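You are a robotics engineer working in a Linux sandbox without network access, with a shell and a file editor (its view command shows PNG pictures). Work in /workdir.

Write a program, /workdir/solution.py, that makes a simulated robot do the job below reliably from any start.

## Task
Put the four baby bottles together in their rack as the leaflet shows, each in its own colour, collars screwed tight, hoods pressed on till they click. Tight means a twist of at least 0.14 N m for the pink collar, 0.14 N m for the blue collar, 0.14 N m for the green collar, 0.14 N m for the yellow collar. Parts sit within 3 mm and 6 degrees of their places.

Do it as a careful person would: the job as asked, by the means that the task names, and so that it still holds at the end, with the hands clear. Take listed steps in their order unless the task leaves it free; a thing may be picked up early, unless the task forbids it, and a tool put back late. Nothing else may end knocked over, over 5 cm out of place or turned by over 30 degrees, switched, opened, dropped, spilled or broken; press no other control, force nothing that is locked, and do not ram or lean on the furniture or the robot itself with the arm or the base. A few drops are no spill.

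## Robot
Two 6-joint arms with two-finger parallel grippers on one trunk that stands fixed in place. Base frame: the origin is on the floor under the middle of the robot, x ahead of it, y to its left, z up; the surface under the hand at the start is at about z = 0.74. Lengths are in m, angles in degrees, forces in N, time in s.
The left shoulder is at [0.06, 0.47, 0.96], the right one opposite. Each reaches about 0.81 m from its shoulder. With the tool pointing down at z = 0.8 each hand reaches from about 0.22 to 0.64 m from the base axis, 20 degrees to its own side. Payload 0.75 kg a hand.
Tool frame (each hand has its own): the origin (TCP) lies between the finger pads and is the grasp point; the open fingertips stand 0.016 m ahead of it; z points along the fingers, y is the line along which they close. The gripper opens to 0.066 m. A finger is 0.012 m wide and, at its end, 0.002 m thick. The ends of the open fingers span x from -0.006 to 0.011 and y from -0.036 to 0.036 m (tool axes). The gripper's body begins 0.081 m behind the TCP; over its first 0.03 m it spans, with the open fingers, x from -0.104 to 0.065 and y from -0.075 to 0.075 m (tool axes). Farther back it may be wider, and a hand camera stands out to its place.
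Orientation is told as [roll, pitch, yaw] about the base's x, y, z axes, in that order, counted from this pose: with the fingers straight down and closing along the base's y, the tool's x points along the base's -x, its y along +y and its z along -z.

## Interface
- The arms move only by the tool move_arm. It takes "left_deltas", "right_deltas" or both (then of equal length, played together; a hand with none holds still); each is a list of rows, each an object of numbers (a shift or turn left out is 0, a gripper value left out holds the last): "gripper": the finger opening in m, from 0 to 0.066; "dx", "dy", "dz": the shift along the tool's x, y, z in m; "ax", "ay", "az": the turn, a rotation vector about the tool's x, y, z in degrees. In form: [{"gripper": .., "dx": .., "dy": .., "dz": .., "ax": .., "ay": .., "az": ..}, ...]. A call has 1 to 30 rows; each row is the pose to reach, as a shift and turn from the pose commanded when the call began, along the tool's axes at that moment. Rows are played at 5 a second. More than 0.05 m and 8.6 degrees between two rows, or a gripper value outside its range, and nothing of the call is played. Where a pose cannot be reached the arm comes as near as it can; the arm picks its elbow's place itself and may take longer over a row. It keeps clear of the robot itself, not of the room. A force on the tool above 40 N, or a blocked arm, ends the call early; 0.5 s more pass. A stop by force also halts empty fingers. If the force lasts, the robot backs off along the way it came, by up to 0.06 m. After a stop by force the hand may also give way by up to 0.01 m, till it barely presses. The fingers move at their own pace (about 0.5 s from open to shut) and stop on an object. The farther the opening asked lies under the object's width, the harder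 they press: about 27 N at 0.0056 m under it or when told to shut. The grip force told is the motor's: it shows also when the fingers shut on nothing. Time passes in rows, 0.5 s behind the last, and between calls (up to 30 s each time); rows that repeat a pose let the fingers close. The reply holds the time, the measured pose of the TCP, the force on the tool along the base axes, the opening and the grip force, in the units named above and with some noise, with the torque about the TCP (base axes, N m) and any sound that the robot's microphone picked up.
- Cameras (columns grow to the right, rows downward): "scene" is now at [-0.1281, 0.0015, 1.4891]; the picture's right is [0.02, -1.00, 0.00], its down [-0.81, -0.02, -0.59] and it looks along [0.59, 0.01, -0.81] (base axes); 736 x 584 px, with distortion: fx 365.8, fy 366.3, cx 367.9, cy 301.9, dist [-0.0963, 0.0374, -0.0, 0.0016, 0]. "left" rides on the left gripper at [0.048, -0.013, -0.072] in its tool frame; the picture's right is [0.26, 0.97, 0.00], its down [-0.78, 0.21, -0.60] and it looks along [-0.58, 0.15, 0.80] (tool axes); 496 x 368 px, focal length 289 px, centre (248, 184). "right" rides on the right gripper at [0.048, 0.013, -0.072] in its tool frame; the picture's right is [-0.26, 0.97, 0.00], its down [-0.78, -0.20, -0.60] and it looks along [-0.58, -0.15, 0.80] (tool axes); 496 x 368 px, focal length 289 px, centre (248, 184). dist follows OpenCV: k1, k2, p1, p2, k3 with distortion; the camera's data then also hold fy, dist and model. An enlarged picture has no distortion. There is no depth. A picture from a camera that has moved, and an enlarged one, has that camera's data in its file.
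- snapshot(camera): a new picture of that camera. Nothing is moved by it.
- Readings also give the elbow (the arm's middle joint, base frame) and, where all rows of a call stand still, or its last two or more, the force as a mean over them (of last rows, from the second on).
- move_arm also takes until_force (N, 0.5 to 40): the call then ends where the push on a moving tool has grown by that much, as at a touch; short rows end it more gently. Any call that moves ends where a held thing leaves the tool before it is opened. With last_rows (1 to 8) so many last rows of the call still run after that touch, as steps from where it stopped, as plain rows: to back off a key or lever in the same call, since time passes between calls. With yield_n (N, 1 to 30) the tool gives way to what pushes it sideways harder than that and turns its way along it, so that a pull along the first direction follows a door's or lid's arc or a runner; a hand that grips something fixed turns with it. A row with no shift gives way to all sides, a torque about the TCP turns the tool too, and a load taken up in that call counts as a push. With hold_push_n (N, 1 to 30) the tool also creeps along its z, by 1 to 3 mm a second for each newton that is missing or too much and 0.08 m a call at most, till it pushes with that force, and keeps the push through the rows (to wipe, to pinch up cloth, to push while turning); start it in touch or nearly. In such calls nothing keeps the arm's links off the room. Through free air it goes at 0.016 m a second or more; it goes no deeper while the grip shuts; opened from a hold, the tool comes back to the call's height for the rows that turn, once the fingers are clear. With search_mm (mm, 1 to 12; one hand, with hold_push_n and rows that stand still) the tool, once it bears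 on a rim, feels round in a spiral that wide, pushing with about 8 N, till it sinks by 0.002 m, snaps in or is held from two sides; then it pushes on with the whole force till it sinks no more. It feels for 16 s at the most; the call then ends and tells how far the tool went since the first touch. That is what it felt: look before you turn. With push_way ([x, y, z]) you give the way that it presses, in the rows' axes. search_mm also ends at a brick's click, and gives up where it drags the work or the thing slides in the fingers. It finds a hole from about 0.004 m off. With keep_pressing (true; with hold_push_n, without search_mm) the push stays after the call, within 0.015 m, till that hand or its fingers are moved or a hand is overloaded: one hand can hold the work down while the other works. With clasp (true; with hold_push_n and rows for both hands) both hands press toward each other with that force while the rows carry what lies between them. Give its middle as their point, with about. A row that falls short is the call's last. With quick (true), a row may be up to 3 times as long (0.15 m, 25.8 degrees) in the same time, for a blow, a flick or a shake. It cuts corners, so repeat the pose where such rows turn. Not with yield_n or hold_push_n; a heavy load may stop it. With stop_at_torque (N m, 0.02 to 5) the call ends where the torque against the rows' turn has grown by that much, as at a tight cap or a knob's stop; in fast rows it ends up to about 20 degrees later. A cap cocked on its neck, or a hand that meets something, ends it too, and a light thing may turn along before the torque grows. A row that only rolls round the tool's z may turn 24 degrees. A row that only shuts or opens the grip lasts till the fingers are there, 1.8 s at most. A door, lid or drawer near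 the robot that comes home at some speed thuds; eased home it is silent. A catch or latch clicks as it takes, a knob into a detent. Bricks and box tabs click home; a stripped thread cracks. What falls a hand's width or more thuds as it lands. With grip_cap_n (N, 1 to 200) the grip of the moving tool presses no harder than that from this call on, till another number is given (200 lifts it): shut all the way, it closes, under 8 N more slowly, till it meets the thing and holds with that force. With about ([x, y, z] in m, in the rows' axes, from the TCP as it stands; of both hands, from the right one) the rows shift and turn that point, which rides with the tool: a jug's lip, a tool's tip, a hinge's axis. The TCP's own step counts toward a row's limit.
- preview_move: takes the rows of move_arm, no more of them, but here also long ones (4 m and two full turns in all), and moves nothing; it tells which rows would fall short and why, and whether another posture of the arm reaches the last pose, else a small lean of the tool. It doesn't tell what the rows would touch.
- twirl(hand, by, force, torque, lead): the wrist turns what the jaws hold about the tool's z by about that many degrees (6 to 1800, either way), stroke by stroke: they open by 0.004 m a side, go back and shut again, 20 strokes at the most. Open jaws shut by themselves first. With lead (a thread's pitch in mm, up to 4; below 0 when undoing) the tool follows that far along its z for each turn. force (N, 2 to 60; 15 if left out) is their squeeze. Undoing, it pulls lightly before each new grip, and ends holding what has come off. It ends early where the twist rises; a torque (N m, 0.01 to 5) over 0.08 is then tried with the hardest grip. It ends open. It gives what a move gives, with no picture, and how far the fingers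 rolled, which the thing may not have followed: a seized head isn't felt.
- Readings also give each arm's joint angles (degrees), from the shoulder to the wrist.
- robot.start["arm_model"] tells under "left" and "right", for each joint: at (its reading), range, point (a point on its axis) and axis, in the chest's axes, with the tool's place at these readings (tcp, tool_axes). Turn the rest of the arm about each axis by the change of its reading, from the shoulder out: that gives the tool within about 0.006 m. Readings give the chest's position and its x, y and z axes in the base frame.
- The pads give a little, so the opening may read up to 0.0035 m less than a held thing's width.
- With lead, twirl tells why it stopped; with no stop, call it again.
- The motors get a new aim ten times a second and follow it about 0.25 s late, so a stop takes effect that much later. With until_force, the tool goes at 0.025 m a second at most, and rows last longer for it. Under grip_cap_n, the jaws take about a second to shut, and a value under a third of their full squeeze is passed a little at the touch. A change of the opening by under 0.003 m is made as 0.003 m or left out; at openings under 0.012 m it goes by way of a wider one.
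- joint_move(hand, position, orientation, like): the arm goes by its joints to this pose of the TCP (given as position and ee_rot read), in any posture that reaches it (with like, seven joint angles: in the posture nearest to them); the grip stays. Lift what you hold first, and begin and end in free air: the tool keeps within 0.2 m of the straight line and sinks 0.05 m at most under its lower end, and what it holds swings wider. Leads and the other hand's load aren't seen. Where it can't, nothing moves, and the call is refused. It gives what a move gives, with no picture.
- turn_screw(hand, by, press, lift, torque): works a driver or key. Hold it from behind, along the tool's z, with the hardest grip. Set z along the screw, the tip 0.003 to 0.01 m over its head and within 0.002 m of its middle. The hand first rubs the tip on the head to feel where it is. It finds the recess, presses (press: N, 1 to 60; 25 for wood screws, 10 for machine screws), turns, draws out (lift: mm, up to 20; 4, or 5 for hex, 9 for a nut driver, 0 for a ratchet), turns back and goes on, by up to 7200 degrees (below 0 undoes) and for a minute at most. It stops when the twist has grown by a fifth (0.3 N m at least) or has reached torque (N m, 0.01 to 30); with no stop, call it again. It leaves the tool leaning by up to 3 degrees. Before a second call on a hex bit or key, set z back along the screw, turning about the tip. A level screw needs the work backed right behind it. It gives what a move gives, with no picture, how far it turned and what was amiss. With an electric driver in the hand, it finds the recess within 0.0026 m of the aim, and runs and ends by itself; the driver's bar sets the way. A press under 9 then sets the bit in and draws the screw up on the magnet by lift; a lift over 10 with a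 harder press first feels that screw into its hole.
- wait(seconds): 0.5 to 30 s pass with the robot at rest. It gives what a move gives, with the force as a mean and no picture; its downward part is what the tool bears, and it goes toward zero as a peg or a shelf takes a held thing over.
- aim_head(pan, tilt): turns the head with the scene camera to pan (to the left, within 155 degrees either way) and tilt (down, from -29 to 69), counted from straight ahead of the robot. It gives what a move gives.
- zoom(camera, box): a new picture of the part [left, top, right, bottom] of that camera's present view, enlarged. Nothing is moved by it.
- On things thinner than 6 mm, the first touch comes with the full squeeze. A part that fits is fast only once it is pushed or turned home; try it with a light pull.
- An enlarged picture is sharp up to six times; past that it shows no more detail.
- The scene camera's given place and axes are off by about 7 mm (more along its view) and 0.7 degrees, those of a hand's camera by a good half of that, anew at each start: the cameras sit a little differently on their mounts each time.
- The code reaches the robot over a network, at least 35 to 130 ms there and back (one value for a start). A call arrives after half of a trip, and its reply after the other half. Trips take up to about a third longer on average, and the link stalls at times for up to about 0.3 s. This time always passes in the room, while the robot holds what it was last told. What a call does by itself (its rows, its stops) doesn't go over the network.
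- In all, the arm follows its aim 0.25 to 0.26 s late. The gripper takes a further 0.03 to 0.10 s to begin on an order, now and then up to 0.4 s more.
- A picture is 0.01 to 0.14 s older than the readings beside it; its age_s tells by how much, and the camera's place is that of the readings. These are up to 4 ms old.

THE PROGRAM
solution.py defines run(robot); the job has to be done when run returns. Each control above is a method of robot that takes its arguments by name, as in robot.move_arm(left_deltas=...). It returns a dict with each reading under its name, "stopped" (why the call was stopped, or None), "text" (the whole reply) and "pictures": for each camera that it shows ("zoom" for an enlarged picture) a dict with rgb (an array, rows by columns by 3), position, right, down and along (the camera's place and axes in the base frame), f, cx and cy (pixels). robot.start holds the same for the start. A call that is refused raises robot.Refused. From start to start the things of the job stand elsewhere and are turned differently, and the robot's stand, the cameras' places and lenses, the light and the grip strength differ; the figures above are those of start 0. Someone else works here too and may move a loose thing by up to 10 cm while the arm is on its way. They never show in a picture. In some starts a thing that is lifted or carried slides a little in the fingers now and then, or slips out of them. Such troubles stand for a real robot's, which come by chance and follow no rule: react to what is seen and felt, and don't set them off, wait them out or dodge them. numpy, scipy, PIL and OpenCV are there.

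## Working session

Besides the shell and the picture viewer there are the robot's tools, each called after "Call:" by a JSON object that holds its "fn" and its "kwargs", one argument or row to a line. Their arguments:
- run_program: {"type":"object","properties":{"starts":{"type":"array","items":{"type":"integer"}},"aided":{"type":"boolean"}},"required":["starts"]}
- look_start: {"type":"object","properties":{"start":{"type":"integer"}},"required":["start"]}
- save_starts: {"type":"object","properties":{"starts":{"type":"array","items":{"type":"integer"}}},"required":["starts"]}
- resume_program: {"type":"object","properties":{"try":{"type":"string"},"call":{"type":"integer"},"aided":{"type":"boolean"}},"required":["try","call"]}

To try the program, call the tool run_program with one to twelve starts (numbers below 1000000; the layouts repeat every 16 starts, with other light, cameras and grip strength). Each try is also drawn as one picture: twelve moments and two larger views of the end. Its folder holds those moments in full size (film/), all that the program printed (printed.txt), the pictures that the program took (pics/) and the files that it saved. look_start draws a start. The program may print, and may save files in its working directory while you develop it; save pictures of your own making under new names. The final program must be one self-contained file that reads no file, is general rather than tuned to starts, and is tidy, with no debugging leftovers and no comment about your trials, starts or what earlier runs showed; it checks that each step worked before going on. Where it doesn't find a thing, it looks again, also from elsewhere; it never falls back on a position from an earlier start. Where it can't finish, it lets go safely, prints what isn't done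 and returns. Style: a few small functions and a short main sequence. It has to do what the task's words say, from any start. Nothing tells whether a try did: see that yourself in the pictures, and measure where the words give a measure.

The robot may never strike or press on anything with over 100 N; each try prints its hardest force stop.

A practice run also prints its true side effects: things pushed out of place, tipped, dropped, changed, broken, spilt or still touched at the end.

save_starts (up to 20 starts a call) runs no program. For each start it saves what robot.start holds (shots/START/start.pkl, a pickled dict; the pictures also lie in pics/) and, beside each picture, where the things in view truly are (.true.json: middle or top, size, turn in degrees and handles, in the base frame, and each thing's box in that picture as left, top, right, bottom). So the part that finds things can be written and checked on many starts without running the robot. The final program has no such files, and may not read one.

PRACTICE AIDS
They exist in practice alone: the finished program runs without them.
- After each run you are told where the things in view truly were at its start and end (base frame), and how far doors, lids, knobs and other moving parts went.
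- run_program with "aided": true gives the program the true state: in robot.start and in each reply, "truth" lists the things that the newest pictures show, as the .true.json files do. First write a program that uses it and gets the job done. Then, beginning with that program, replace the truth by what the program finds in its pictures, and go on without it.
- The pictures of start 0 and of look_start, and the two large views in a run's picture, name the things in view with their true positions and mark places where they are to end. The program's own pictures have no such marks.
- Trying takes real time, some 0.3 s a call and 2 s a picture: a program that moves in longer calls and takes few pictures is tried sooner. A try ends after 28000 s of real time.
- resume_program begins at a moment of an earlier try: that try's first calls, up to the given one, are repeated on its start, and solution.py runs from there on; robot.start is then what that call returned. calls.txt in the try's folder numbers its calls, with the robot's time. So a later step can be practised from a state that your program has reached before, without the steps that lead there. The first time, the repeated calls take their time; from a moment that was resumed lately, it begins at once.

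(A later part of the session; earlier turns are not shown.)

```bash
cd /workdir && cat src/h_handle.py dbg.py
```

```text
# ---------------------------------------------------------------- picking up

SEATS = dict(bottle=-0.0005, vent=0.0553, teat=0.045, collar=-0.0078, hood=0.0145)  # above the foot of the part below


def seated(bench, kind, colour):
    """A part of this kind as it would sit on the stack."""
    return Part(kind, kind if kind in TINTS else colour, Pose(bench.stacks[colour][-1].pose.p + UP * SEATS[kind]))


def put_costs(bench, arm, kind, colour, tool):
    poses = all_round(seated(bench, kind, colour).pose, tool)
    return poses, pose_costs(arm, poses, FROM_ABOVE[kind].width, bench.things(*bench.stacks[colour]))


def grasps(kind, standing):
    """The grips for a part that stands or has fallen, each with a tilt and the tool's pose on the part."""
    for tilt in range(0, 46, 5) if standing else (*range(25, MOST_TILT, 5), *range(-25, -MOST_TILT, -5)):
        yield FROM_ABOVE[kind], tilt, tool_on(FROM_ABOVE[kind].height, tilt)
    for grip, least, most in [] if standing else FROM_ANY_SIDE[kind]:
        for tilt in (side * angle for angle in range(least, most + 1, 10) for side in (1, -1) if not MOST_TILT < angle < 70):
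            yield grip, tilt, tool_on(grip.height, tilt, tips=False)


def plans(bench, arm, parts, colours, standing):
    """The ways to take one of the parts, each with the cost of the grasp and of getting the part to its place."""
    for grip, tilt, tool in grasps(parts[0].kind, standing):
        direct = abs(tilt) <= MOST_TILT
        puts = {c: put_costs(bench, arm, parts[0].kind, c, tool)[1].min() for c in colours if direct}
        for part in parts:
            cost = (min(puts[c] for c in colours if part.colour in (c, part.kind)) + 0.12 * abs(tilt - 12) if direct
                    else 20 + 0.3 * max(90 - abs(tilt), 0)) + 5 * (grip is not FROM_ABOVE[part.kind])
            poses = [pose for pose in all_round(part.pose, tool) if pose.lean > 130]
            for pose, more in zip(poses, pose_costs(arm, poses, grip.width, bench.things(part), bench.wall(part)) if poses else ()):
                more += 15 * sum((abs(pose.R[:, 1] @ failed.R[:, 1]) > 0.85) * (1 + (norm(turn_of(pose.R @ failed.R.T)) < 25))
                                 for failed in bench.failed if norm(pose.p - failed.p) < 0.02)
                yield Plan(cost + more + (0 if standing else 0.1 * (180 - pose.lean) + 15 * abs(pose.R[2, 1])), arm, part, grip, pose)


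def best_plan(bench, parts, colours):
    options = []
    for arm, standing in itertools.product(bench.rig.arms, (True, False)):
        near = [part for part in parts if norm(part.middle - arm.shoulder) < 0.8 and (part.pose.lean < 35) == standing]
        options += plans(bench, arm, near, colours, standing) if near else []
    for plan in sorted(options, key=lambda plan: plan.cost)[:60]:
        if plan.cost < np.inf and plan.arm.posture(plan.grasp) is not None:
            return plan
    raise Trouble(f'there is no way to take the {parts[0]}')


def examine(bench, plan):
    """Looks at the part from above its grasp, and gives it as it is found there."""
    arm, part = plan.arm, plan.part
    top = max(part.columns()[:, 3].max(), FLOOR + 0.065)
    bench.go(arm, viewpoint(arm, plan.grasp.shifted(UP * (top + 0.02 - plan.grasp.out(TIP_CORNERS)[:, 2].min())), part), OPEN)
    view, others = arm.look(), bench.things(part)
    pixels = view.pixel(part.bulk + np.array(list(itertools.product(np.arange(-0.03, 0.03, 0.0025), repeat=2))) @ np.eye(3)[:2])
    shift, score = seek(view, [part], 0.012, others)
    options = [(part.shifted(shift), score, 0)]
    if part.kind == 'vent' and part.middle[2] < 0.8 or part.pose.lean > 35:
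        options += [guess[:3] for guess in guesses(view, part.kind, part.colour, pixels, part.kind == 'vent', others)]
    fits = [fit([view], found, [5, 5, 2.5, 8, 4] if found.pose.lean > 1 else [5, 5, 2, 0.1, 0.1], others)[:2] + (score,)
            for found, score, _ in options]
    found, share, score = max(fits, key=lambda f: f[1] + f[2])
    note('examine', view, found, ' '.join(f'({f[0].pose.lean:.0f} {f[0].pose.p[2]:.3f} {f[1]:.2f} {f[2]:.2f})' for f in fits), (found.middle - part.middle) * 1000)
    if score < 0.45 or share < 0.4:
        bench.replace(part, None)
        (bench.decoys if any(norm(part.middle - other.middle) < 0.01 for other in bench.missed) else bench.missed).append(part)
        raise Trouble(f'the {part} is not where it was')
    r, z = found.shape.skin.T
    sunk = FLOOR - (found.pose.out(np.outer(z, UP))[:, 2] - r * norm(found.pose.axis[:2])).min()
    if sunk > 0 and found.pose.lean > 35:  # one picture tells little of how far away a thing is
        found = found.shifted((view.pose.p - found.bulk) * sunk / (view.pose.p - found.bulk)[2])
    bench.replace(part, found)
    return found


def take_hold(arm, part, grip, grasp, back, others=()):
    """Comes in to the grasp from this far back, with a last look on the way, and shuts the fingers.
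    Gives whether they hold the part."""
    arm.grip(opening_for(grip.width), grip_cap_n=200)
    arm.glide(grasp.shifted(back))
    found, share, _ = fit([arm.look()], part, [1.5, 1.5, 1, 0.3, 0.3], others)
    note('last', arm.view, found, round(share, 2), (found.bulk - part.bulk) * 1000, arm.width)
    if share < 0.25:
        raise Trouble(f'the {part} is no longer there')
    grasp, soft = grasp.shifted(found.bulk - part.bulk), part.kind == 'teat'
    arm.settle(grasp.shifted(back), 0.0015, 3)
    arm.glide(grasp, step=0.008)
    if norm(arm.pose.p - grasp.p) < 0.0065:
        arm.settle(grasp, 0.0015, 2)
    note('at', None, None, (arm.pose.p - grasp.p) * 1000, arm.force)
    if norm(arm.pose.p - grasp.p) < 0.0055:
        arm.grip(0, grip_cap_n=grip.force)
    note('shut', None, None, arm.width)
    if not (-0.008 if soft else -0.0055) < arm.width - grip.width < (0.001 if soft else 0.005):
        arm.grip(opening_for(grip.width))
        arm.move(grasp.shifted(back), step=0.01)
        return False
    held = arm.pose.inv() @ found.pose
    held = held @ Pose([0, 0, 0], turn(UP * (heading(held.R[1]) - 90)))
    held = held.shifted([0, -held.out(UP * grip.height)[1], 0])
    squash = 1 + soft * np.clip(0.95 - arm.width / grip.width, 0.04, 0.15) * np.array([0.4, -1, 0.25])
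    arm.held, arm.held_width, arm.mishaps = Part(part.kind, part.colour, held, squash), arm.width, 0
    return True


def held_from_above(arm):
    return arm.held.pose.lean > 180 - MOST_TILT - 7


def check_hold(arm, others):
    """Looks how the part sits in the fingers, as it may have slid."""
    view, part = arm.look(), arm.load
    found, share, _ = fit([view], part, [1, 0.4, 1, 0.3, 0.4], others, axes=part.pose.R)
    slid = part.shifted(seek(view, [part], 0.012, others, part.pose.R.T[::2])[0])
    slid, better, _ = fit([view], slid, [3, 0.6, 4, 0.6, 5], others, (7, 5, 3, 2, 1.5, 1.5), part, part.pose.R)
    note('hold', view, found, round(share, 2), part.pose.R.T @ (found.pose.p - part.pose.p) * 1000, round(better, 2), part.pose.R.T @ (slid.pose.p - part.pose.p) * 1000, turn_of(slid.pose.R @ part.pose.R.T) @ part.pose.R, arm.width)
    arm.held = part.at(arm.pose.inv() @ (slid if better > share + 0.1 else found).pose)
    return view


def take(bench, parts, colours):
    """Picks up the handiest of the parts. Gives the arm that holds it."""
    plan = best_plan(bench, parts, colours)
    for _ in range(3):
        before = plan
        plan = best_plan(bench, [examine(bench, plan)], colours)
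        note('plan', None, plan.part, plan.arm.side, round(plan.cost, 1), round(180 - plan.grasp.lean), plan.grip.width, round(180 - (plan.part.pose.inv() @ plan.grasp).lean))
        if plan.arm is before.arm and norm(plan.grasp.p - before.grasp.p) < 0.012 and norm(turn_of(plan.grasp.R @ before.grasp.R.T)) < 35:
            break
    _, arm, part, grip, grasp = plan
    back = part.pose.axis * (part.shape.height - grip.height + 0.008) if part.pose.lean < 35 else -grasp.axis * 0.03
    if plan.arm is not before.arm or norm(turn_of(grasp.R @ arm.pose.R.T)) > 35:
        bench.go(arm, grasp.shifted(back + UP * 0.02))
    elif arm.pose.p[2] > grasp.p[2] + back[2] + 0.02:
        arm.glide(arm.within_reach(grasp.shifted(back * [1, 1, 0] + UP * (arm.pose.p[2] - grasp.p[2]))))
    if not take_hold(arm, part, grip, grasp, back, bench.things(part)):
        bench.failed.append(grasp)
        raise Trouble(f'the fingers do not get hold of the {part}')
    bench.replace(part, None)
    if part.in_holder:
        bench.holders.append(Part('holder', None, Pose([*part.pose.p[:2], FLOOR])))
    elif part.middle[2] < FLOOR + 0.06:
        bench.vacant.append(part.middle)
    arm.glide(arm.within_reach(arm.pose.shifted(UP * 0.05)), step=0.012)
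    check_hold(arm, bench.things())
    return arm


def meeting(bench, giver, taker, colours):
    """The giver's pose in free air, and the taker's pose on the part, in which it gets the part from above its top."""
    kind, options = giver.held.kind, []
    grip, mine = FROM_ABOVE[kind], giver.held.pose.inv()
    giver_points = cKDTree(mine.out(gripper_points(giver, giver.width, PLAY / 2)))
    frames = [Pose([min(bench.edge + 0.14, 0.44), 0, 0.99], turn([-np.sign(taker.shoulder[1]) * lean, 0, 0])) for lean in range(0, 101, 25)]

    def strains(arm, poses):
        return pose_costs(arm, poses, 0.03, bench.things(), bench.edge + 0.35, 0) + [
            12 * (1 + pose.axis[2]) + 8 * pose.axis[1] * np.sign(arm.shoulder[1]) for pose in poses]

    gives = [(frame, all_round(frame, mine), strains(giver, all_round(frame, mine))) for frame in frames]
    for tilt in (10, 20, 30, 40, -10, -20, -30, -40):
        tool = tool_on(grip.height, tilt)
        cost = min(put_costs(bench, taker, kind, c, tool)[1].min() for c in colours if giver.held.colour in (c, kind)) + 0.1 * abs(tilt - 15)
        gaps = np.array([giver_points.query((spin @ tool).out(gripper_points(taker, grip.width, PLAY)))[0] for spin in SPINS])
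        tight = np.maximum(0.01 - gaps.min(1), 0) * 2000 + np.maximum(0.045 - gaps[:, 60:].min(1), 0) * 400
        tight[gaps[:, 60:].min(1) < 0.028] = np.inf
        for frame, poses, a in gives:
            takes = all_round(frame, tool)
            b = strains(taker, takes)
            options += [(cost + a[i] + b[j] + tight[j - i], poses[i], takes[j], SPINS[j - i] @ tool)
                        for i, j in itertools.product(range(len(SPINS)), repeat=2)]
    for cost, give, get, tool in sorted(options, key=lambda option: option[0])[:300]:
        if cost < np.inf and giver.posture(give) is not None and taker.posture(get) is not None:
            note('meeting', None, giver.held, round(cost, 1), round(180 - mine.lean), round(180 - tool.lean), round(np.degrees(np.arccos(give.axis @ get.axis))), giver.posture(give), taker.posture(get))
            return give, tool
    raise Trouble(f'the hands cannot pass the {giver.held}')


def hand_over(bench, giver, colours):
    """Passes a part that was picked up lying to the other hand. Gives that arm."""
    taker, grip = bench.rig.other(giver), FROM_ABOVE[giver.held.kind]
    give, tool = meeting(bench, giver, taker, colours)
    bench.go(giver, give)
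    check_hold(giver, [])
    part, views = giver.load, []
    back = -(part.pose @ tool).axis * (part.shape.height - grip.height + 0.014)
    travel(taker, (part.pose @ tool).shifted(back + unit(back) * 0.07), bench.things(), OPEN)
    for extra in (0.025, 0):
        taker.glide((part.pose @ tool).shifted(back + unit(back) * extra), step=0.015)
        views.append(taker.look())
        shift, score = seek(views[-1], [part], 0.012, (), part.pose.R.T[:2])
        part, share, _ = fit(views, part.shifted(shift), [5, 5, 5, 5, 5])
        note('offered', views[-1], part, round(share, 2), (part.pose.p - giver.load.pose.p) * 1000, turn_of(part.pose.R @ giver.load.pose.R.T))
    if share < 0.4 or not take_hold(taker, part, grip, part.pose @ tool, back):
        raise Trouble(f'the {taker.side} hand does not get hold of the {part}')
    giver.held = None
    giver.grip(opening_for(giver.width))
    giver.glide(giver.pose.shifted(-giver.pose.axis * 0.06), step=0.012)
    giver.glide(giver.within_reach(giver.pose.shifted([0, np.sign(giver.shoulder[1]) * 0.1, 0])))
    park(giver, bench.things())
    check_hold(taker, [])
    return taker


# ---------------------------------------------------------------- putting in place

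def locate(bench, view, colour, others=()):
    """Puts the rack's place right from a picture, and then that of one stack's top part. Gives how well that fits."""
    count = bench.refine_rack(view, others)
    top = bench.stacks[colour][-1]
    found, share, _ = fit([view], top, [1.5, 1.5, 0.5, 0.1, 0.1], [*bench.things(top), *others])
    note('locate', view, found, round(share, 2), (found.pose.p - top.pose.p) * 1000)
    if count < 2 and share < 0.5:
        raise Trouble('the rack is not where it was')
    if share > 0.5 and top.kind not in ('ring', 'bottle'):
        bench.stacks[colour][-1] = top.shifted((found.pose.p - top.pose.p) * [1, 1, 0])
    return share


def side_view(arm, pose, target):
    """A pose near this one from which the target shows past the fingers and what they hold."""
    def worth(option):
        eye = option @ arm.eye()
        points = target.outline(eye.p, [arm.held.at(option @ arm.held.pose)])[0]
        shown = arm.view.sees(arm.view.seen_from(eye).pixel(points)[None]).sum() if len(points) else 0
        return shown / (len(target.outline(eye.p)[0]) + 1) - 2.5 * norm(option.p - pose.p)
    return max((viewpoint(arm, pose.shifted(pose.R @ [x, y, 0] * [1, 1, 0]), target)
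                for x in (0, 0.03, 0.06) for y in (-0.07, -0.05, -0.03, 0, 0.03, 0.05, 0.07)), key=worth)


def put_plan(bench, arm, colours):
    """The tool's pose that seats the held part, and the colour of that stack."""
    options = []
    for colour in (c for c in colours if arm.held.colour in (c, arm.held.kind)):
        poses, costs = put_costs(bench, arm, arm.held.kind, colour, arm.held.pose.inv())
        options.append((*cheapest(arm, poses, costs + [0.5 * (norm(turn_of(p.R @ arm.pose.R.T)) > 10) for p in poses]), colour))
    _, pose, colour = min(options, key=lambda option: option[0])
    if pose is None:
        raise Trouble(f'the {arm.held} cannot be brought to its place')
    return pose, colour


def put(bench, arm, colours):
    """Sets the held part on the stack where it belongs."""
    pose, colour = put_plan(bench, arm, colours)
    kind, foot = arm.held.kind, (pose @ arm.held.pose).p
    top = columns_of(thing for thing in bench.things() if norm((thing.middle - foot)[:2]) < 0.25)[:, 3].max()
    bench.go(arm, side_view(arm, pose.shifted(UP * (top + 0.015 - foot[2])), bench.stacks[colour][-1]))
    view = check_hold(arm, bench.things())
    locate(bench, view, colour, [arm.load])
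    pose, stack = put_plan(bench, arm, [colour])[0], columns_of(bench.stacks[colour])
    fingers, clear = pose.out(gripper_points(arm, arm.width)), stack[:, 3].max() + 0.006 - foot[2]
    drop = next(height for height in np.arange(0, 1, 0.001) if clearance(fingers + UP * height, stack) > 0.0015)
    arm.glide(arm.within_reach(pose.shifted(UP * (arm.pose.p[2] - pose.p[2]))), pose.shifted(UP * clear), step=0.02)
    bench.rig.clicked = False
    lower(arm, pose.shifted(UP * drop), clear - drop, 0 if drop else 3)
    let_go(arm, max(SHAPES[kind].height - FROM_ABOVE[kind].height, 0.02) + 0.015)
    if not check_seat(bench, arm, colour, seated(bench, kind, colour)):
        raise Trouble(f'the {kind} does not sit on the {colour} stack')
    bench.refine_rack(arm.view)


def lower(arm, pose, clear, push):
    """Lowers the held part from this height till the tool has its pose. If it lands on a rim, tries round about."""
    level, start = (pose @ arm.held.pose).p[2], clear
    for aside in (np.zeros(3), *(0.003 * spin.R[:, 0] for spin in SPINS[::4])):
        goal = pose.shifted(aside)
        arm.settle(goal.shifted(UP * start), 0.0008, 4, arm.held.pose.p)
        note('above', None, None, (arm.load.pose.p - (pose @ arm.held.pose).p) * 1000)
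        arm.move(goal.shifted(UP * min(start, 0.01)), step=0.005)
        if arm.load.pose.p[2] - level < 0.015:
            arm.move(goal, step=0.005)
            arm.move(goal, goal, push=push)
        note('down', arm.look(), arm.load, (arm.load.pose.p - (pose @ arm.held.pose).p) * 1000, arm.force)
        if arm.load.pose.p[2] - level < 0.004:
            return
        start = arm.load.pose.p[2] - level + 0.005
        arm.move(goal.shifted(UP * start), step=0.005)
    arm.move(pose.shifted(UP * clear), step=0.01)
    raise Trouble(f'the {arm.held} does not go down')


def let_go(arm, rise, opening=None):
    pose = arm.pose
    arm.move(pose, pose)
    arm.held = None
    arm.grip(opening or opening_for(arm.width))
    arm.move(arm.within_reach(pose.shifted(UP * rise)), step=0.012)


def set_down(bench, arm):
    """Sets the held part down on a free spot, standing or lying as the hand can."""
    check_hold(arm, bench.things())
    shape, things, options = arm.held.shape, bench.things(), [(np.inf, None)]
    for spot, (lean, height) in itertools.product([*bench.vacant, bench.rack.p + [0.135, 0, 0]], shape.rests()):
        middle = np.r_[spot[:2], FLOOR + height + 0.002]
        rests = [Pose(middle, spin.R @ turn([0, lean, 0])) @ Pose(-shape.middle) for spin in SPINS[::2 if lean else len(SPINS)]]
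        poses = [pose for rest in rests for pose in all_round(rest, arm.held.pose.inv()) if pose.lean > 130]
        crowding = 1000 * max(shape.bound - clearance(np.r_[spot[:2], 0][None], columns_of(things)), 0)
        if poses:
            options.append(cheapest(arm, poses, pose_costs(arm, poses, arm.width, things) + crowding + 0.2 * lean))
    pose = min(options, key=lambda option: option[0])[1]
    if pose is None:
        raise Trouble(f'there is no place to set the {arm.held} down')
    bench.go(arm, pose.shifted(UP * 0.06))
    arm.move(pose, step=0.008)
    note('set down', None, arm.load, arm.load.middle, round(arm.load.pose.lean))
    let_go(arm, 0.06)


def leaning(part):
    """The ways a part may sit askew."""
    pivot = part.bulk if part.kind == 'vent' else part.pose.p
    return [part.at(part.pose.turned(turn(spin.R[:, 0] * lean), pivot).shifted(UP * lean * 0.00012))
            for lean in dict(vent=(10, 20), teat=(13, 26), collar=(10,), hood=(12,)).get(part.kind, ()) for spin in SPINS[::2]]


def check_seat(bench, arm, colour, part):
    """Looks whether the part sits so on the stack; in doubt, from a second side. One that sits askew counts as loose."""
    others, views, pose = bench.things(), [], arm.pose.shifted(UP * 0.01)
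    for yaw in (0, 50 * np.sign(arm.shoulder[1])):
        arm.glide(viewpoint(arm, pose.turned(turn(UP * yaw), pose.p), part), grip=OPEN)
        views.append(arm.look())
        shift = seek(views[0], [part], 0.003, others)[0]
        upright, share, _ = fit(views, part.shifted(shift), [2, 2, 1.5] + [1.5 if leaning(part) else 0.1] * 2, others, prior=part)
        options = sorted(((option, *seek(views[0], [option], 0.003, others)) for option in leaning(part)), key=lambda o: -o[2])
        found, most = max([(upright, share + 0.1)] + [fit(views, option.shifted(shift), [3, 3, 3, 5, 5], others)[:2]
                                                     for option, shift, _ in options[:2]], key=lambda f: f[1])
        well = found.pose.lean < 7 and norm(found.bulk - part.bulk) < 0.006
        note('seat', views[-1], found, round(share, 2), round(most, 2), (found.bulk - part.bulk) * 1000, round(found.pose.lean, 1))
        if well and most > 0.7:
            break
    if well and most > 0.4:
        bench.stacks[colour].append(part)
    elif most > 0.5:
        bench.askew.append(found)
    return well and most > 0.4


# ---- debug tail
import pickle, os, time, traceback
np.set_printoptions(precision=2, suppress=True, linewidth=200)
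SHOTS, DBG = [], dict(calls=0, truth=[], states={})
LOG = open('log.txt', 'w', buffering=1)
def print(*a): LOG.write(' '.join(map(str, a)) + '\n')
def plain(p): return p and (p.kind, p.colour, p.pose.p, p.pose.R, p.squash)
def unplain(t): return t and Part(t[0], t[1], Pose(t[2], t[3]), *t[4:])
def fmt(x):
    if isinstance(x, np.ndarray): return '[' + ' '.join(f'{v:.3f}' if abs(x).max() < 1.3 else f'{v:.1f}' for v in x.ravel()) + ']'
    return f'{x:.4g}' if isinstance(x, float) else str(x)
def note(tag, view, part, *info):
    rig = DBG['rig']; parts = part if isinstance(part, list) else [part] if part else []
    extra = ''
    if view is not None and len(parts) == 1:
        T = [t for t in DBG['truth'] if parts[0].kind.replace('ring', 'rack') in t['name'] and norm(np.array(t['centre']) - parts[0].middle) < .03]
        T.sort(key=lambda t: norm(np.array(t['centre']) - parts[0].middle))
        if T: extra = f" | T d={fmt((parts[0].middle - T[0]['centre']) * 1000 + 1e-9)} tilt {T[0]['tilt']}"
    for v in view if isinstance(view, list) else [view] if view is not None else []:
        SHOTS.append(dict(tag=tag, jpg=cv2.imencode('.png', v.rgb.astype(np.uint8))[1], f=v.f, cx=v.centre[0] + .5, cy=v.centre[1] + .5, p=v.pose.p, R=v.pose.R,
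                          side=v.arm and v.arm.side, q=getattr(v, 'q', None), tool=v.arm and (v.arm.pose.p, v.arm.pose.R), width=v.arm and v.arm.width, parts=[plain(p) for p in parts], truth=DBG['truth']))
    print(f"{rig.last['time_s']:.0f}s c{DBG['calls']}", f'#{len(SHOTS) - 1}' if view is not None else '', tag, parts[0] if len(parts) == 1 else '', *map(fmt, info), extra)
class Proxy:
    def __init__(self, robot): self.real, self.start, self.Refused = robot, robot.start, robot.Refused
    def __getattr__(self, name):
        def call(**kw):
            DBG['calls'] += 1
            r = getattr(self.real, name)(**kw)
            if r.get('pictures') and 'truth' in r: DBG['truth'] = r['truth']
            heard = [l for l in r['text'].split('\n') if l.startswith('heard')]
            if heard or r.get('stopped'): print('   !', name, heard, r.get('stopped'))
            for l in r['text'].split('\n'):
                key = ''.join(c for c in l[:30] if c.isalpha())[:14]
                if key not in DBG.setdefault('keys', set()):
                    DBG['keys'].add(key)
                    if DBG['calls'] > 16: print('   ?', l[:200])
            return r
        return call
def save_state(bench, tag):
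    rig = bench.rig
    DBG['states'][DBG['calls']] = dict(tag=tag, errors=rig.errors, head=rig.head if not DBG['states'] else None,
        arms=[dict(errors=a.errors, aim=a.aim.copy(), strain=a.strain, held=plain(a.held), held_width=a.held_width, parked=a.parked, push=a.push, mishaps=a.mishaps) for a in rig.arms],
        loose=[plain(p) for p in bench.loose], holders=[plain(p) for p in bench.holders], askew=[plain(p) for p in bench.askew],
        stacks={c: [plain(p) for p in s] for c, s in bench.stacks.items()}, edge=bench.edge, done=set(bench.done), vacant=list(bench.vacant), failed=[(f.p, f.R) for f in bench.failed], missed=[plain(p) for p in bench.missed], decoys=[plain(p) for p in bench.decoys], surveyed=bench.surveyed, clicked=rig.clicked)
    print(f"== {tag} t={rig.last['time_s']:.0f} call {DBG['calls']} cpu {time.process_time():.0f}")
def load_state(bench, D, call):
    S, rig = D['states'][call], bench.rig
    rig.errors, rig.head = S['errors'], D['head']
    for a, s in zip(rig.arms, S['arms']): a.__dict__.update(s); a.held = unplain(s['held'])
    bench.loose, bench.holders, bench.askew = ([unplain(p) for p in S[k]] for k in ('loose', 'holders', 'askew'))
    bench.stacks = {c: [unplain(p) for p in s] for c, s in S['stacks'].items()}; bench.edge, bench.done = S['edge'], S['done']
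    bench.vacant, bench.failed, bench.surveyed, rig.clicked = S['vacant'], [Pose(*f) for f in S['failed']], S['surveyed'], S['clicked']; DBG['calls'] = call
    bench.missed, bench.decoys = ([unplain(p) for p in S[k]] for k in ('missed', 'decoys'))
_run, _next_move, _draw_rack, _look_round, _Bench, _Rig = run, next_move, draw_rack, look_round, Bench, Rig
class Halt(Exception): pass
def next_move(bench):
    kind = (ORDER + ('end',))[min(map(len, bench.stacks.values()))]
    save_state(bench, kind)
    if OPT.get('until') == kind or OPT.get('moves', 1e9) <= 0: raise Halt()
    more = _next_move(bench)
    if more and 'moves' in OPT: OPT['moves'] -= 1
    return more
def draw_rack(bench):
    if 'resume' in OPT and DBG['D']['states'][OPT['resume'][1]]['tag'] != 'rack': return
    save_state(bench, 'rack'); return _draw_rack(bench)
def look_round(bench):
    if 'resume' not in OPT: return _look_round(bench)
    load_state(bench, DBG['D'], OPT['resume'][1]); bench.rig.call('wait', seconds=.5)
def Rig(robot):
    rig = _Rig.__new__(_Rig); DBG['rig'] = rig; rig.__init__(robot); return rig
def run(robot):
    proxy = Proxy(robot)
    if 'resume' in OPT:
        DBG['D'] = pickle.load(open(f"/workdir/runs/{OPT['resume'][0]}/data.pkl", 'rb')); proxy.start = DBG['D']['start']
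    try: _run(proxy)
    except Halt: pass
    except Exception: print(traceback.format_exc()); __import__('sys').stdout.write('CRASH\n')
    finally: pickle.dump(dict(shots=SHOTS, states=DBG['states'], start=proxy.start, head=DBG['rig'].head), open('data.pkl', 'wb'))
```

```bash
cd /workdir && sed -n 160,260p runs/021_start17/log.txt | cut -c1-190
```

```text
388s c283 #88 last vent 0.84 [0.094 -0.201 -0.272] 0.0281  | T d=[-1.4 1.0 -0.9] tilt 45
391s c286  at  [-0.254 -0.257 -0.340] [-6.3 4.1 -1.8] 
393s c287  shut  0.0135 
401s c292 #89 hold vent 0.91 [0.577 0.277 -0.170] 0.93 [1.094 0.493 -0.643] [0.208 -0.395 0.000] 0.0135  | T d=[-0.528 0.981 -0.877] tilt 44
404s c294 #90 hold vent 0.84 [0.143 -0.027 -0.198] 0.86 [0.313 -0.030 -0.453] [-0.036 0.025 -0.000] 0.0135  | T d=[-0.8 1.7 -1.8] tilt 0
404s c294  refine  rrrb [-0.209 0.258 -0.010 0.042 0.040 0.007 -0.018] 
404s c294 #91 locate pink bottle 0.86 [-0.544 0.143 -0.027]  | T d=[-1.4 2.0 -0.0] tilt 0
410s c299  above  [0.3 0.5 48.7] 
415s c303 #92 down vent [-0.184 -0.212 -0.705] [2.9 -3.3 6.6]  | T d=[-1.1 1.7 -1.4] tilt 0
420s c308 #93 seat vent 0.95 1.05 [0.071 -0.626 -0.356] 0.5  | T d=[-0.9 1.3 -1.1] tilt 0
420s c308  refine  rrv [-0.322 -0.222 0.208 0.024 0.108 -0.002 -0.020] 
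== teat t=420 call 308 cpu 50
424s c312  refine  rvrvrvrv [0.102 -0.015 0.061 -0.038 0.001 -0.001 -0.000] 
424s c312 #96 survey  12 of 12 5 
== teat t=424 call 312 cpu 52
430s c314 #97 examine teat (0 0.743 0.66 0.80) [-1.7 2.1 0.0]  | T d=[-1.2 1.1 3.0] tilt 0
430s c314  plan teat right 0.3 10 0.0296 10 
434s c318 #98 last teat 0.7 [0.892 -0.580 -0.847] 0.0439  | T d=[-0.3 0.5 2.2] tilt 0
439s c323  at  [1.033 0.065 0.521] [-6.5 1.2 2.8] 
445s c324  shut  0.0322 
Trouble: the fingers do not get hold of the teat.
454s c333  refine  rvrvrvrv [0.017 0.014 0.043 0.006 0.001 -0.001 0.000] 
454s c333 #101 survey  12 of 12 3 
== teat t=454 call 333 cpu 56
461s c335 #102 examine teat (0 0.745 0.72 0.73) [-0.2 -1.3 1.9]  | T d=[-1.003 0.376 0.888] tilt 0
461s c335  plan teat right 0.4 10 0.0296 10 
464s c339 #103 last teat 0.69 [-0.148 -0.041 0.256] 0.0439  | T d=[-1.151 0.336 1.144] tilt 0
468s c342  at  [-0.469 0.944 -0.758] [2.8 2.3 -2.3] 
470s c343  shut  0.0265 
472s c345 #104 hold teat 0.71 [2.8 -0.1 0.4] 0.71 [3.6 0.1 0.5] [0.5 -3.0 0.0] 0.0239  | T d=[1.163 0.755 0.569] tilt 0
475s c347 #105 hold teat 0.8 [0.067 -0.091 -0.398] 0.8 [0.8 -0.2 -1.7] [0.3 2.2 -0.0] 0.0239  | T d=[1.2 1.7 -0.4] tilt 1
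475s c347  refine  vr [0.013 -0.557 -0.218 0.950 -0.353 0.133 0.058] 
475s c347 #106 locate vent 0.97 [0.137 -0.536 -0.040]  | T d=[0.572 1.253 -0.958] tilt 0
480s c352  above  [0.2 0.6 16.4] 
484s c356 #107 down teat [0.420 -0.590 -0.898] [-6.4 -7.5 3.0]  | T d=[1.0 1.7 -0.8] tilt 0
489s c361 #108 seat teat 0.85 0.95 [0.372 0.494 1.050] 0.3  | T d=[-1.059 0.747 1.132] tilt 0
489s c361  refine  rtr [0.509 0.678 -0.158 0.328 -0.214 -0.085 0.018] 
== teat t=489 call 361 cpu 59
493s c363 #109 examine teat (0 0.746 0.69 0.75) [-0.1 -0.9 2.6]  | T d=[-1.3 0.2 1.6] tilt 0
493s c363  plan teat right 0.6 15 0.0296 15 
497s c367 #110 last teat 0.72 [0.015 0.136 0.268] 0.0439  | T d=[-1.2 0.4 1.9] tilt 0
500s c369  at  [-0.086 0.560 0.308] [3.6 1.3 -4.2] 
502s c370  shut  0.0265 
503s c372 #111 hold teat 0.63 [0.966 -0.479 -0.174] 0.69 [2.4 -0.3 -0.6] [0.6 -1.8 -0.0] 0.0239  | T d=[0.397 0.526 1.048] tilt 0
508s c374 #112 hold teat 0.85 [1.5 0.1 -0.8] 0.84 [2.3 0.1 -2.0] [0.410 1.300 -0.000] 0.0239  | T d=[0.7 2.7 -0.3] tilt 0
508s c374  refine  rvrv [-0.155 -0.408 0.024 -1.189 0.092 0.015 -0.126] 
508s c374 #113 locate vent 0.85 [0.078 0.015 -0.086]  | T d=[0.3 1.4 -0.8] tilt 0
511s c377  above  [-0.2 -0.5 16.8] 
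515s c381 #114 down teat [0.245 0.137 -0.566] [-4.6 -7.5 0.9]  | T d=[0.5 2.6 -1.2] tilt 4
520s c386 #115 seat teat 0.53 0.63 [-0.329 -0.786 -0.656] 1  | T d=[-0.1 1.7 -0.3] tilt 0
522s c388 #116 seat teat 0.75 0.85 [-1.1 -1.8 0.8] 0.9  | T d=[-0.801 0.618 1.083] tilt 0
522s c388  refine  rtrrvrv [0.028 -0.954 -0.008 0.117 0.328 0.001 -0.064] 
== teat t=522 call 388 cpu 62
528s c390 #117 examine teat (0 0.742 0.53 0.81) [1.8 -3.8 -1.1]  | T d=[-1.0 1.3 1.9] tilt 0
528s c390  plan teat right 1.8 10 0.0296 10 
532s c394 #118 last teat 0.6 [0.169 0.257 -0.127] 0.0439  | T d=[-0.9 1.5 1.8] tilt 0
534s c395  at  [2.2 0.1 7.2] [-5.2 -0.4 15.9] 
534s c395  shut  0.0429 
Trouble: the fingers do not get hold of the teat.
542s c404  refine  rtrtrvrv [-0.292 1.280 0.051 0.024 0.001 -0.002 0.000] 
542s c404 #121 survey  10 of 10 4 
== teat t=542 call 404 cpu 65
548s c406 #122 examine teat (0 0.742 0.73 0.86) [1.9 -4.9 -0.7]  | T d=[-0.9 0.1 2.3] tilt 0
548s c406  plan teat right 1.9 10 0.0296 10 
551s c410 #123 last teat 0.81 [0.276 0.373 -0.101] 0.0439  | T d=[-0.7 0.5 2.2] tilt 0
555s c413  at  [4.9 -0.4 5.4] [-0.2 -2.6 24.2] 
555s c413  shut  0.0442 
Trouble: the fingers do not get hold of the teat.
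564s c422  refine  rtrtrvrv [0.038 0.011 0.030 0.003 0.000 -0.001 0.000] 
564s c422 #126 survey  10 of 10 4 
== teat t=564 call 422 cpu 68
570s c424 #127 examine teat (0 0.742 0.79 0.87) [-2.0 0.2 -0.7]  | T d=[-0.5 1.1 2.3] tilt 0
570s c424  plan teat right 2.4 30 0.0296 30 
574s c428 #128 last teat 0.75 [0.440 0.424 -0.197] 0.0439  | T d=[-0.0 1.5 2.1] tilt 0
578s c432  at  [4.4 0.3 7.4] [-5.4 0.1 7.3] 
578s c432  shut  0.0442 
Trouble: the fingers do not get hold of the teat.
587s c441  refine  rtrtrvrv [0.026 0.004 0.031 -0.006 0.000 -0.001 0.000] 
587s c441 #131 survey  10 of 10 2 
== teat t=587 call 441 cpu 70
594s c443 #132 examine teat (0 0.742 0.59 0.80) [2.3 -3.7 -1.2]  | T d=[-0.6 1.4 1.8] tilt 0
594s c443  plan teat right 3.2 10 0.0296 10 
598s c447 #133 last teat 0.67 [-0.100 -0.724 -0.194] 0.0439  | T d=[-0.7 0.7 1.6] tilt 0
601s c450  at  [-1.174 0.158 -1.255] [7.2 0.5 -3.0] 
603s c451  shut  0.0322 
Trouble: the fingers do not get hold of the teat.
613s c460  refine  rtrtrvrv [-0.051 -0.011 0.027 0.025 0.000 -0.001 0.000] 
613s c460 #136 survey  10 of 10 2 
== teat t=613 call 460 cpu 73
620s c462 #137 examine teat (0 0.741 0.89 1.00) [-1.7 -1.0 -1.6]  | T d=[-1.2 0.3 1.4] tilt 0
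620s c462  plan teat right 13 45 0.0296 45 
623s c466 #138 last teat 0.9 [0.113 0.417 0.467] 0.0439  | T d=[-1.1 0.7 1.9] tilt 0
625s c467  at  [0.537 -0.248 -0.134] [-6.2 2.2 3.3] 
627s c468  shut  0.0273 
629s c470 #139 hold teat 0.84 [1.015 -0.080 -0.926] 0.9 [6.0 -0.7 -1.3] [-0.5 -6.7 -0.0] 0.0247  | T d=[-0.2 1.9 0.8] tilt 0
636s c472 #140 hold teat 0.75 [2.0 -0.3 0.3] 0.72 [7.0 -0.7 0.3] [0.1 -2.6 0.0] 0.0247  | T d=[-0.0 1.5 1.1] tilt 0
636s c472  refine  trtvrv [0.035 1.255 -0.176 0.390 -0.591 0.107 0.193] 
636s c472 #141 locate vent 0.86 [-0.553 -0.743 -0.188]  | T d=[-1.197 0.847 -1.064] tilt 0
642s c476  above  [0.0 -0.0 16.4] 
646s c480 #142 down teat [-0.172 -0.547 -0.943] [-0.7 -0.1 7.4]  | T d=[-0.4 1.4 -0.8] tilt 1
652s c485 #143 seat teat 0.75 0.85 [-1.112 0.161 0.719] 0.5  | T d=[-3.3 0.0 0.8] tilt 0
```

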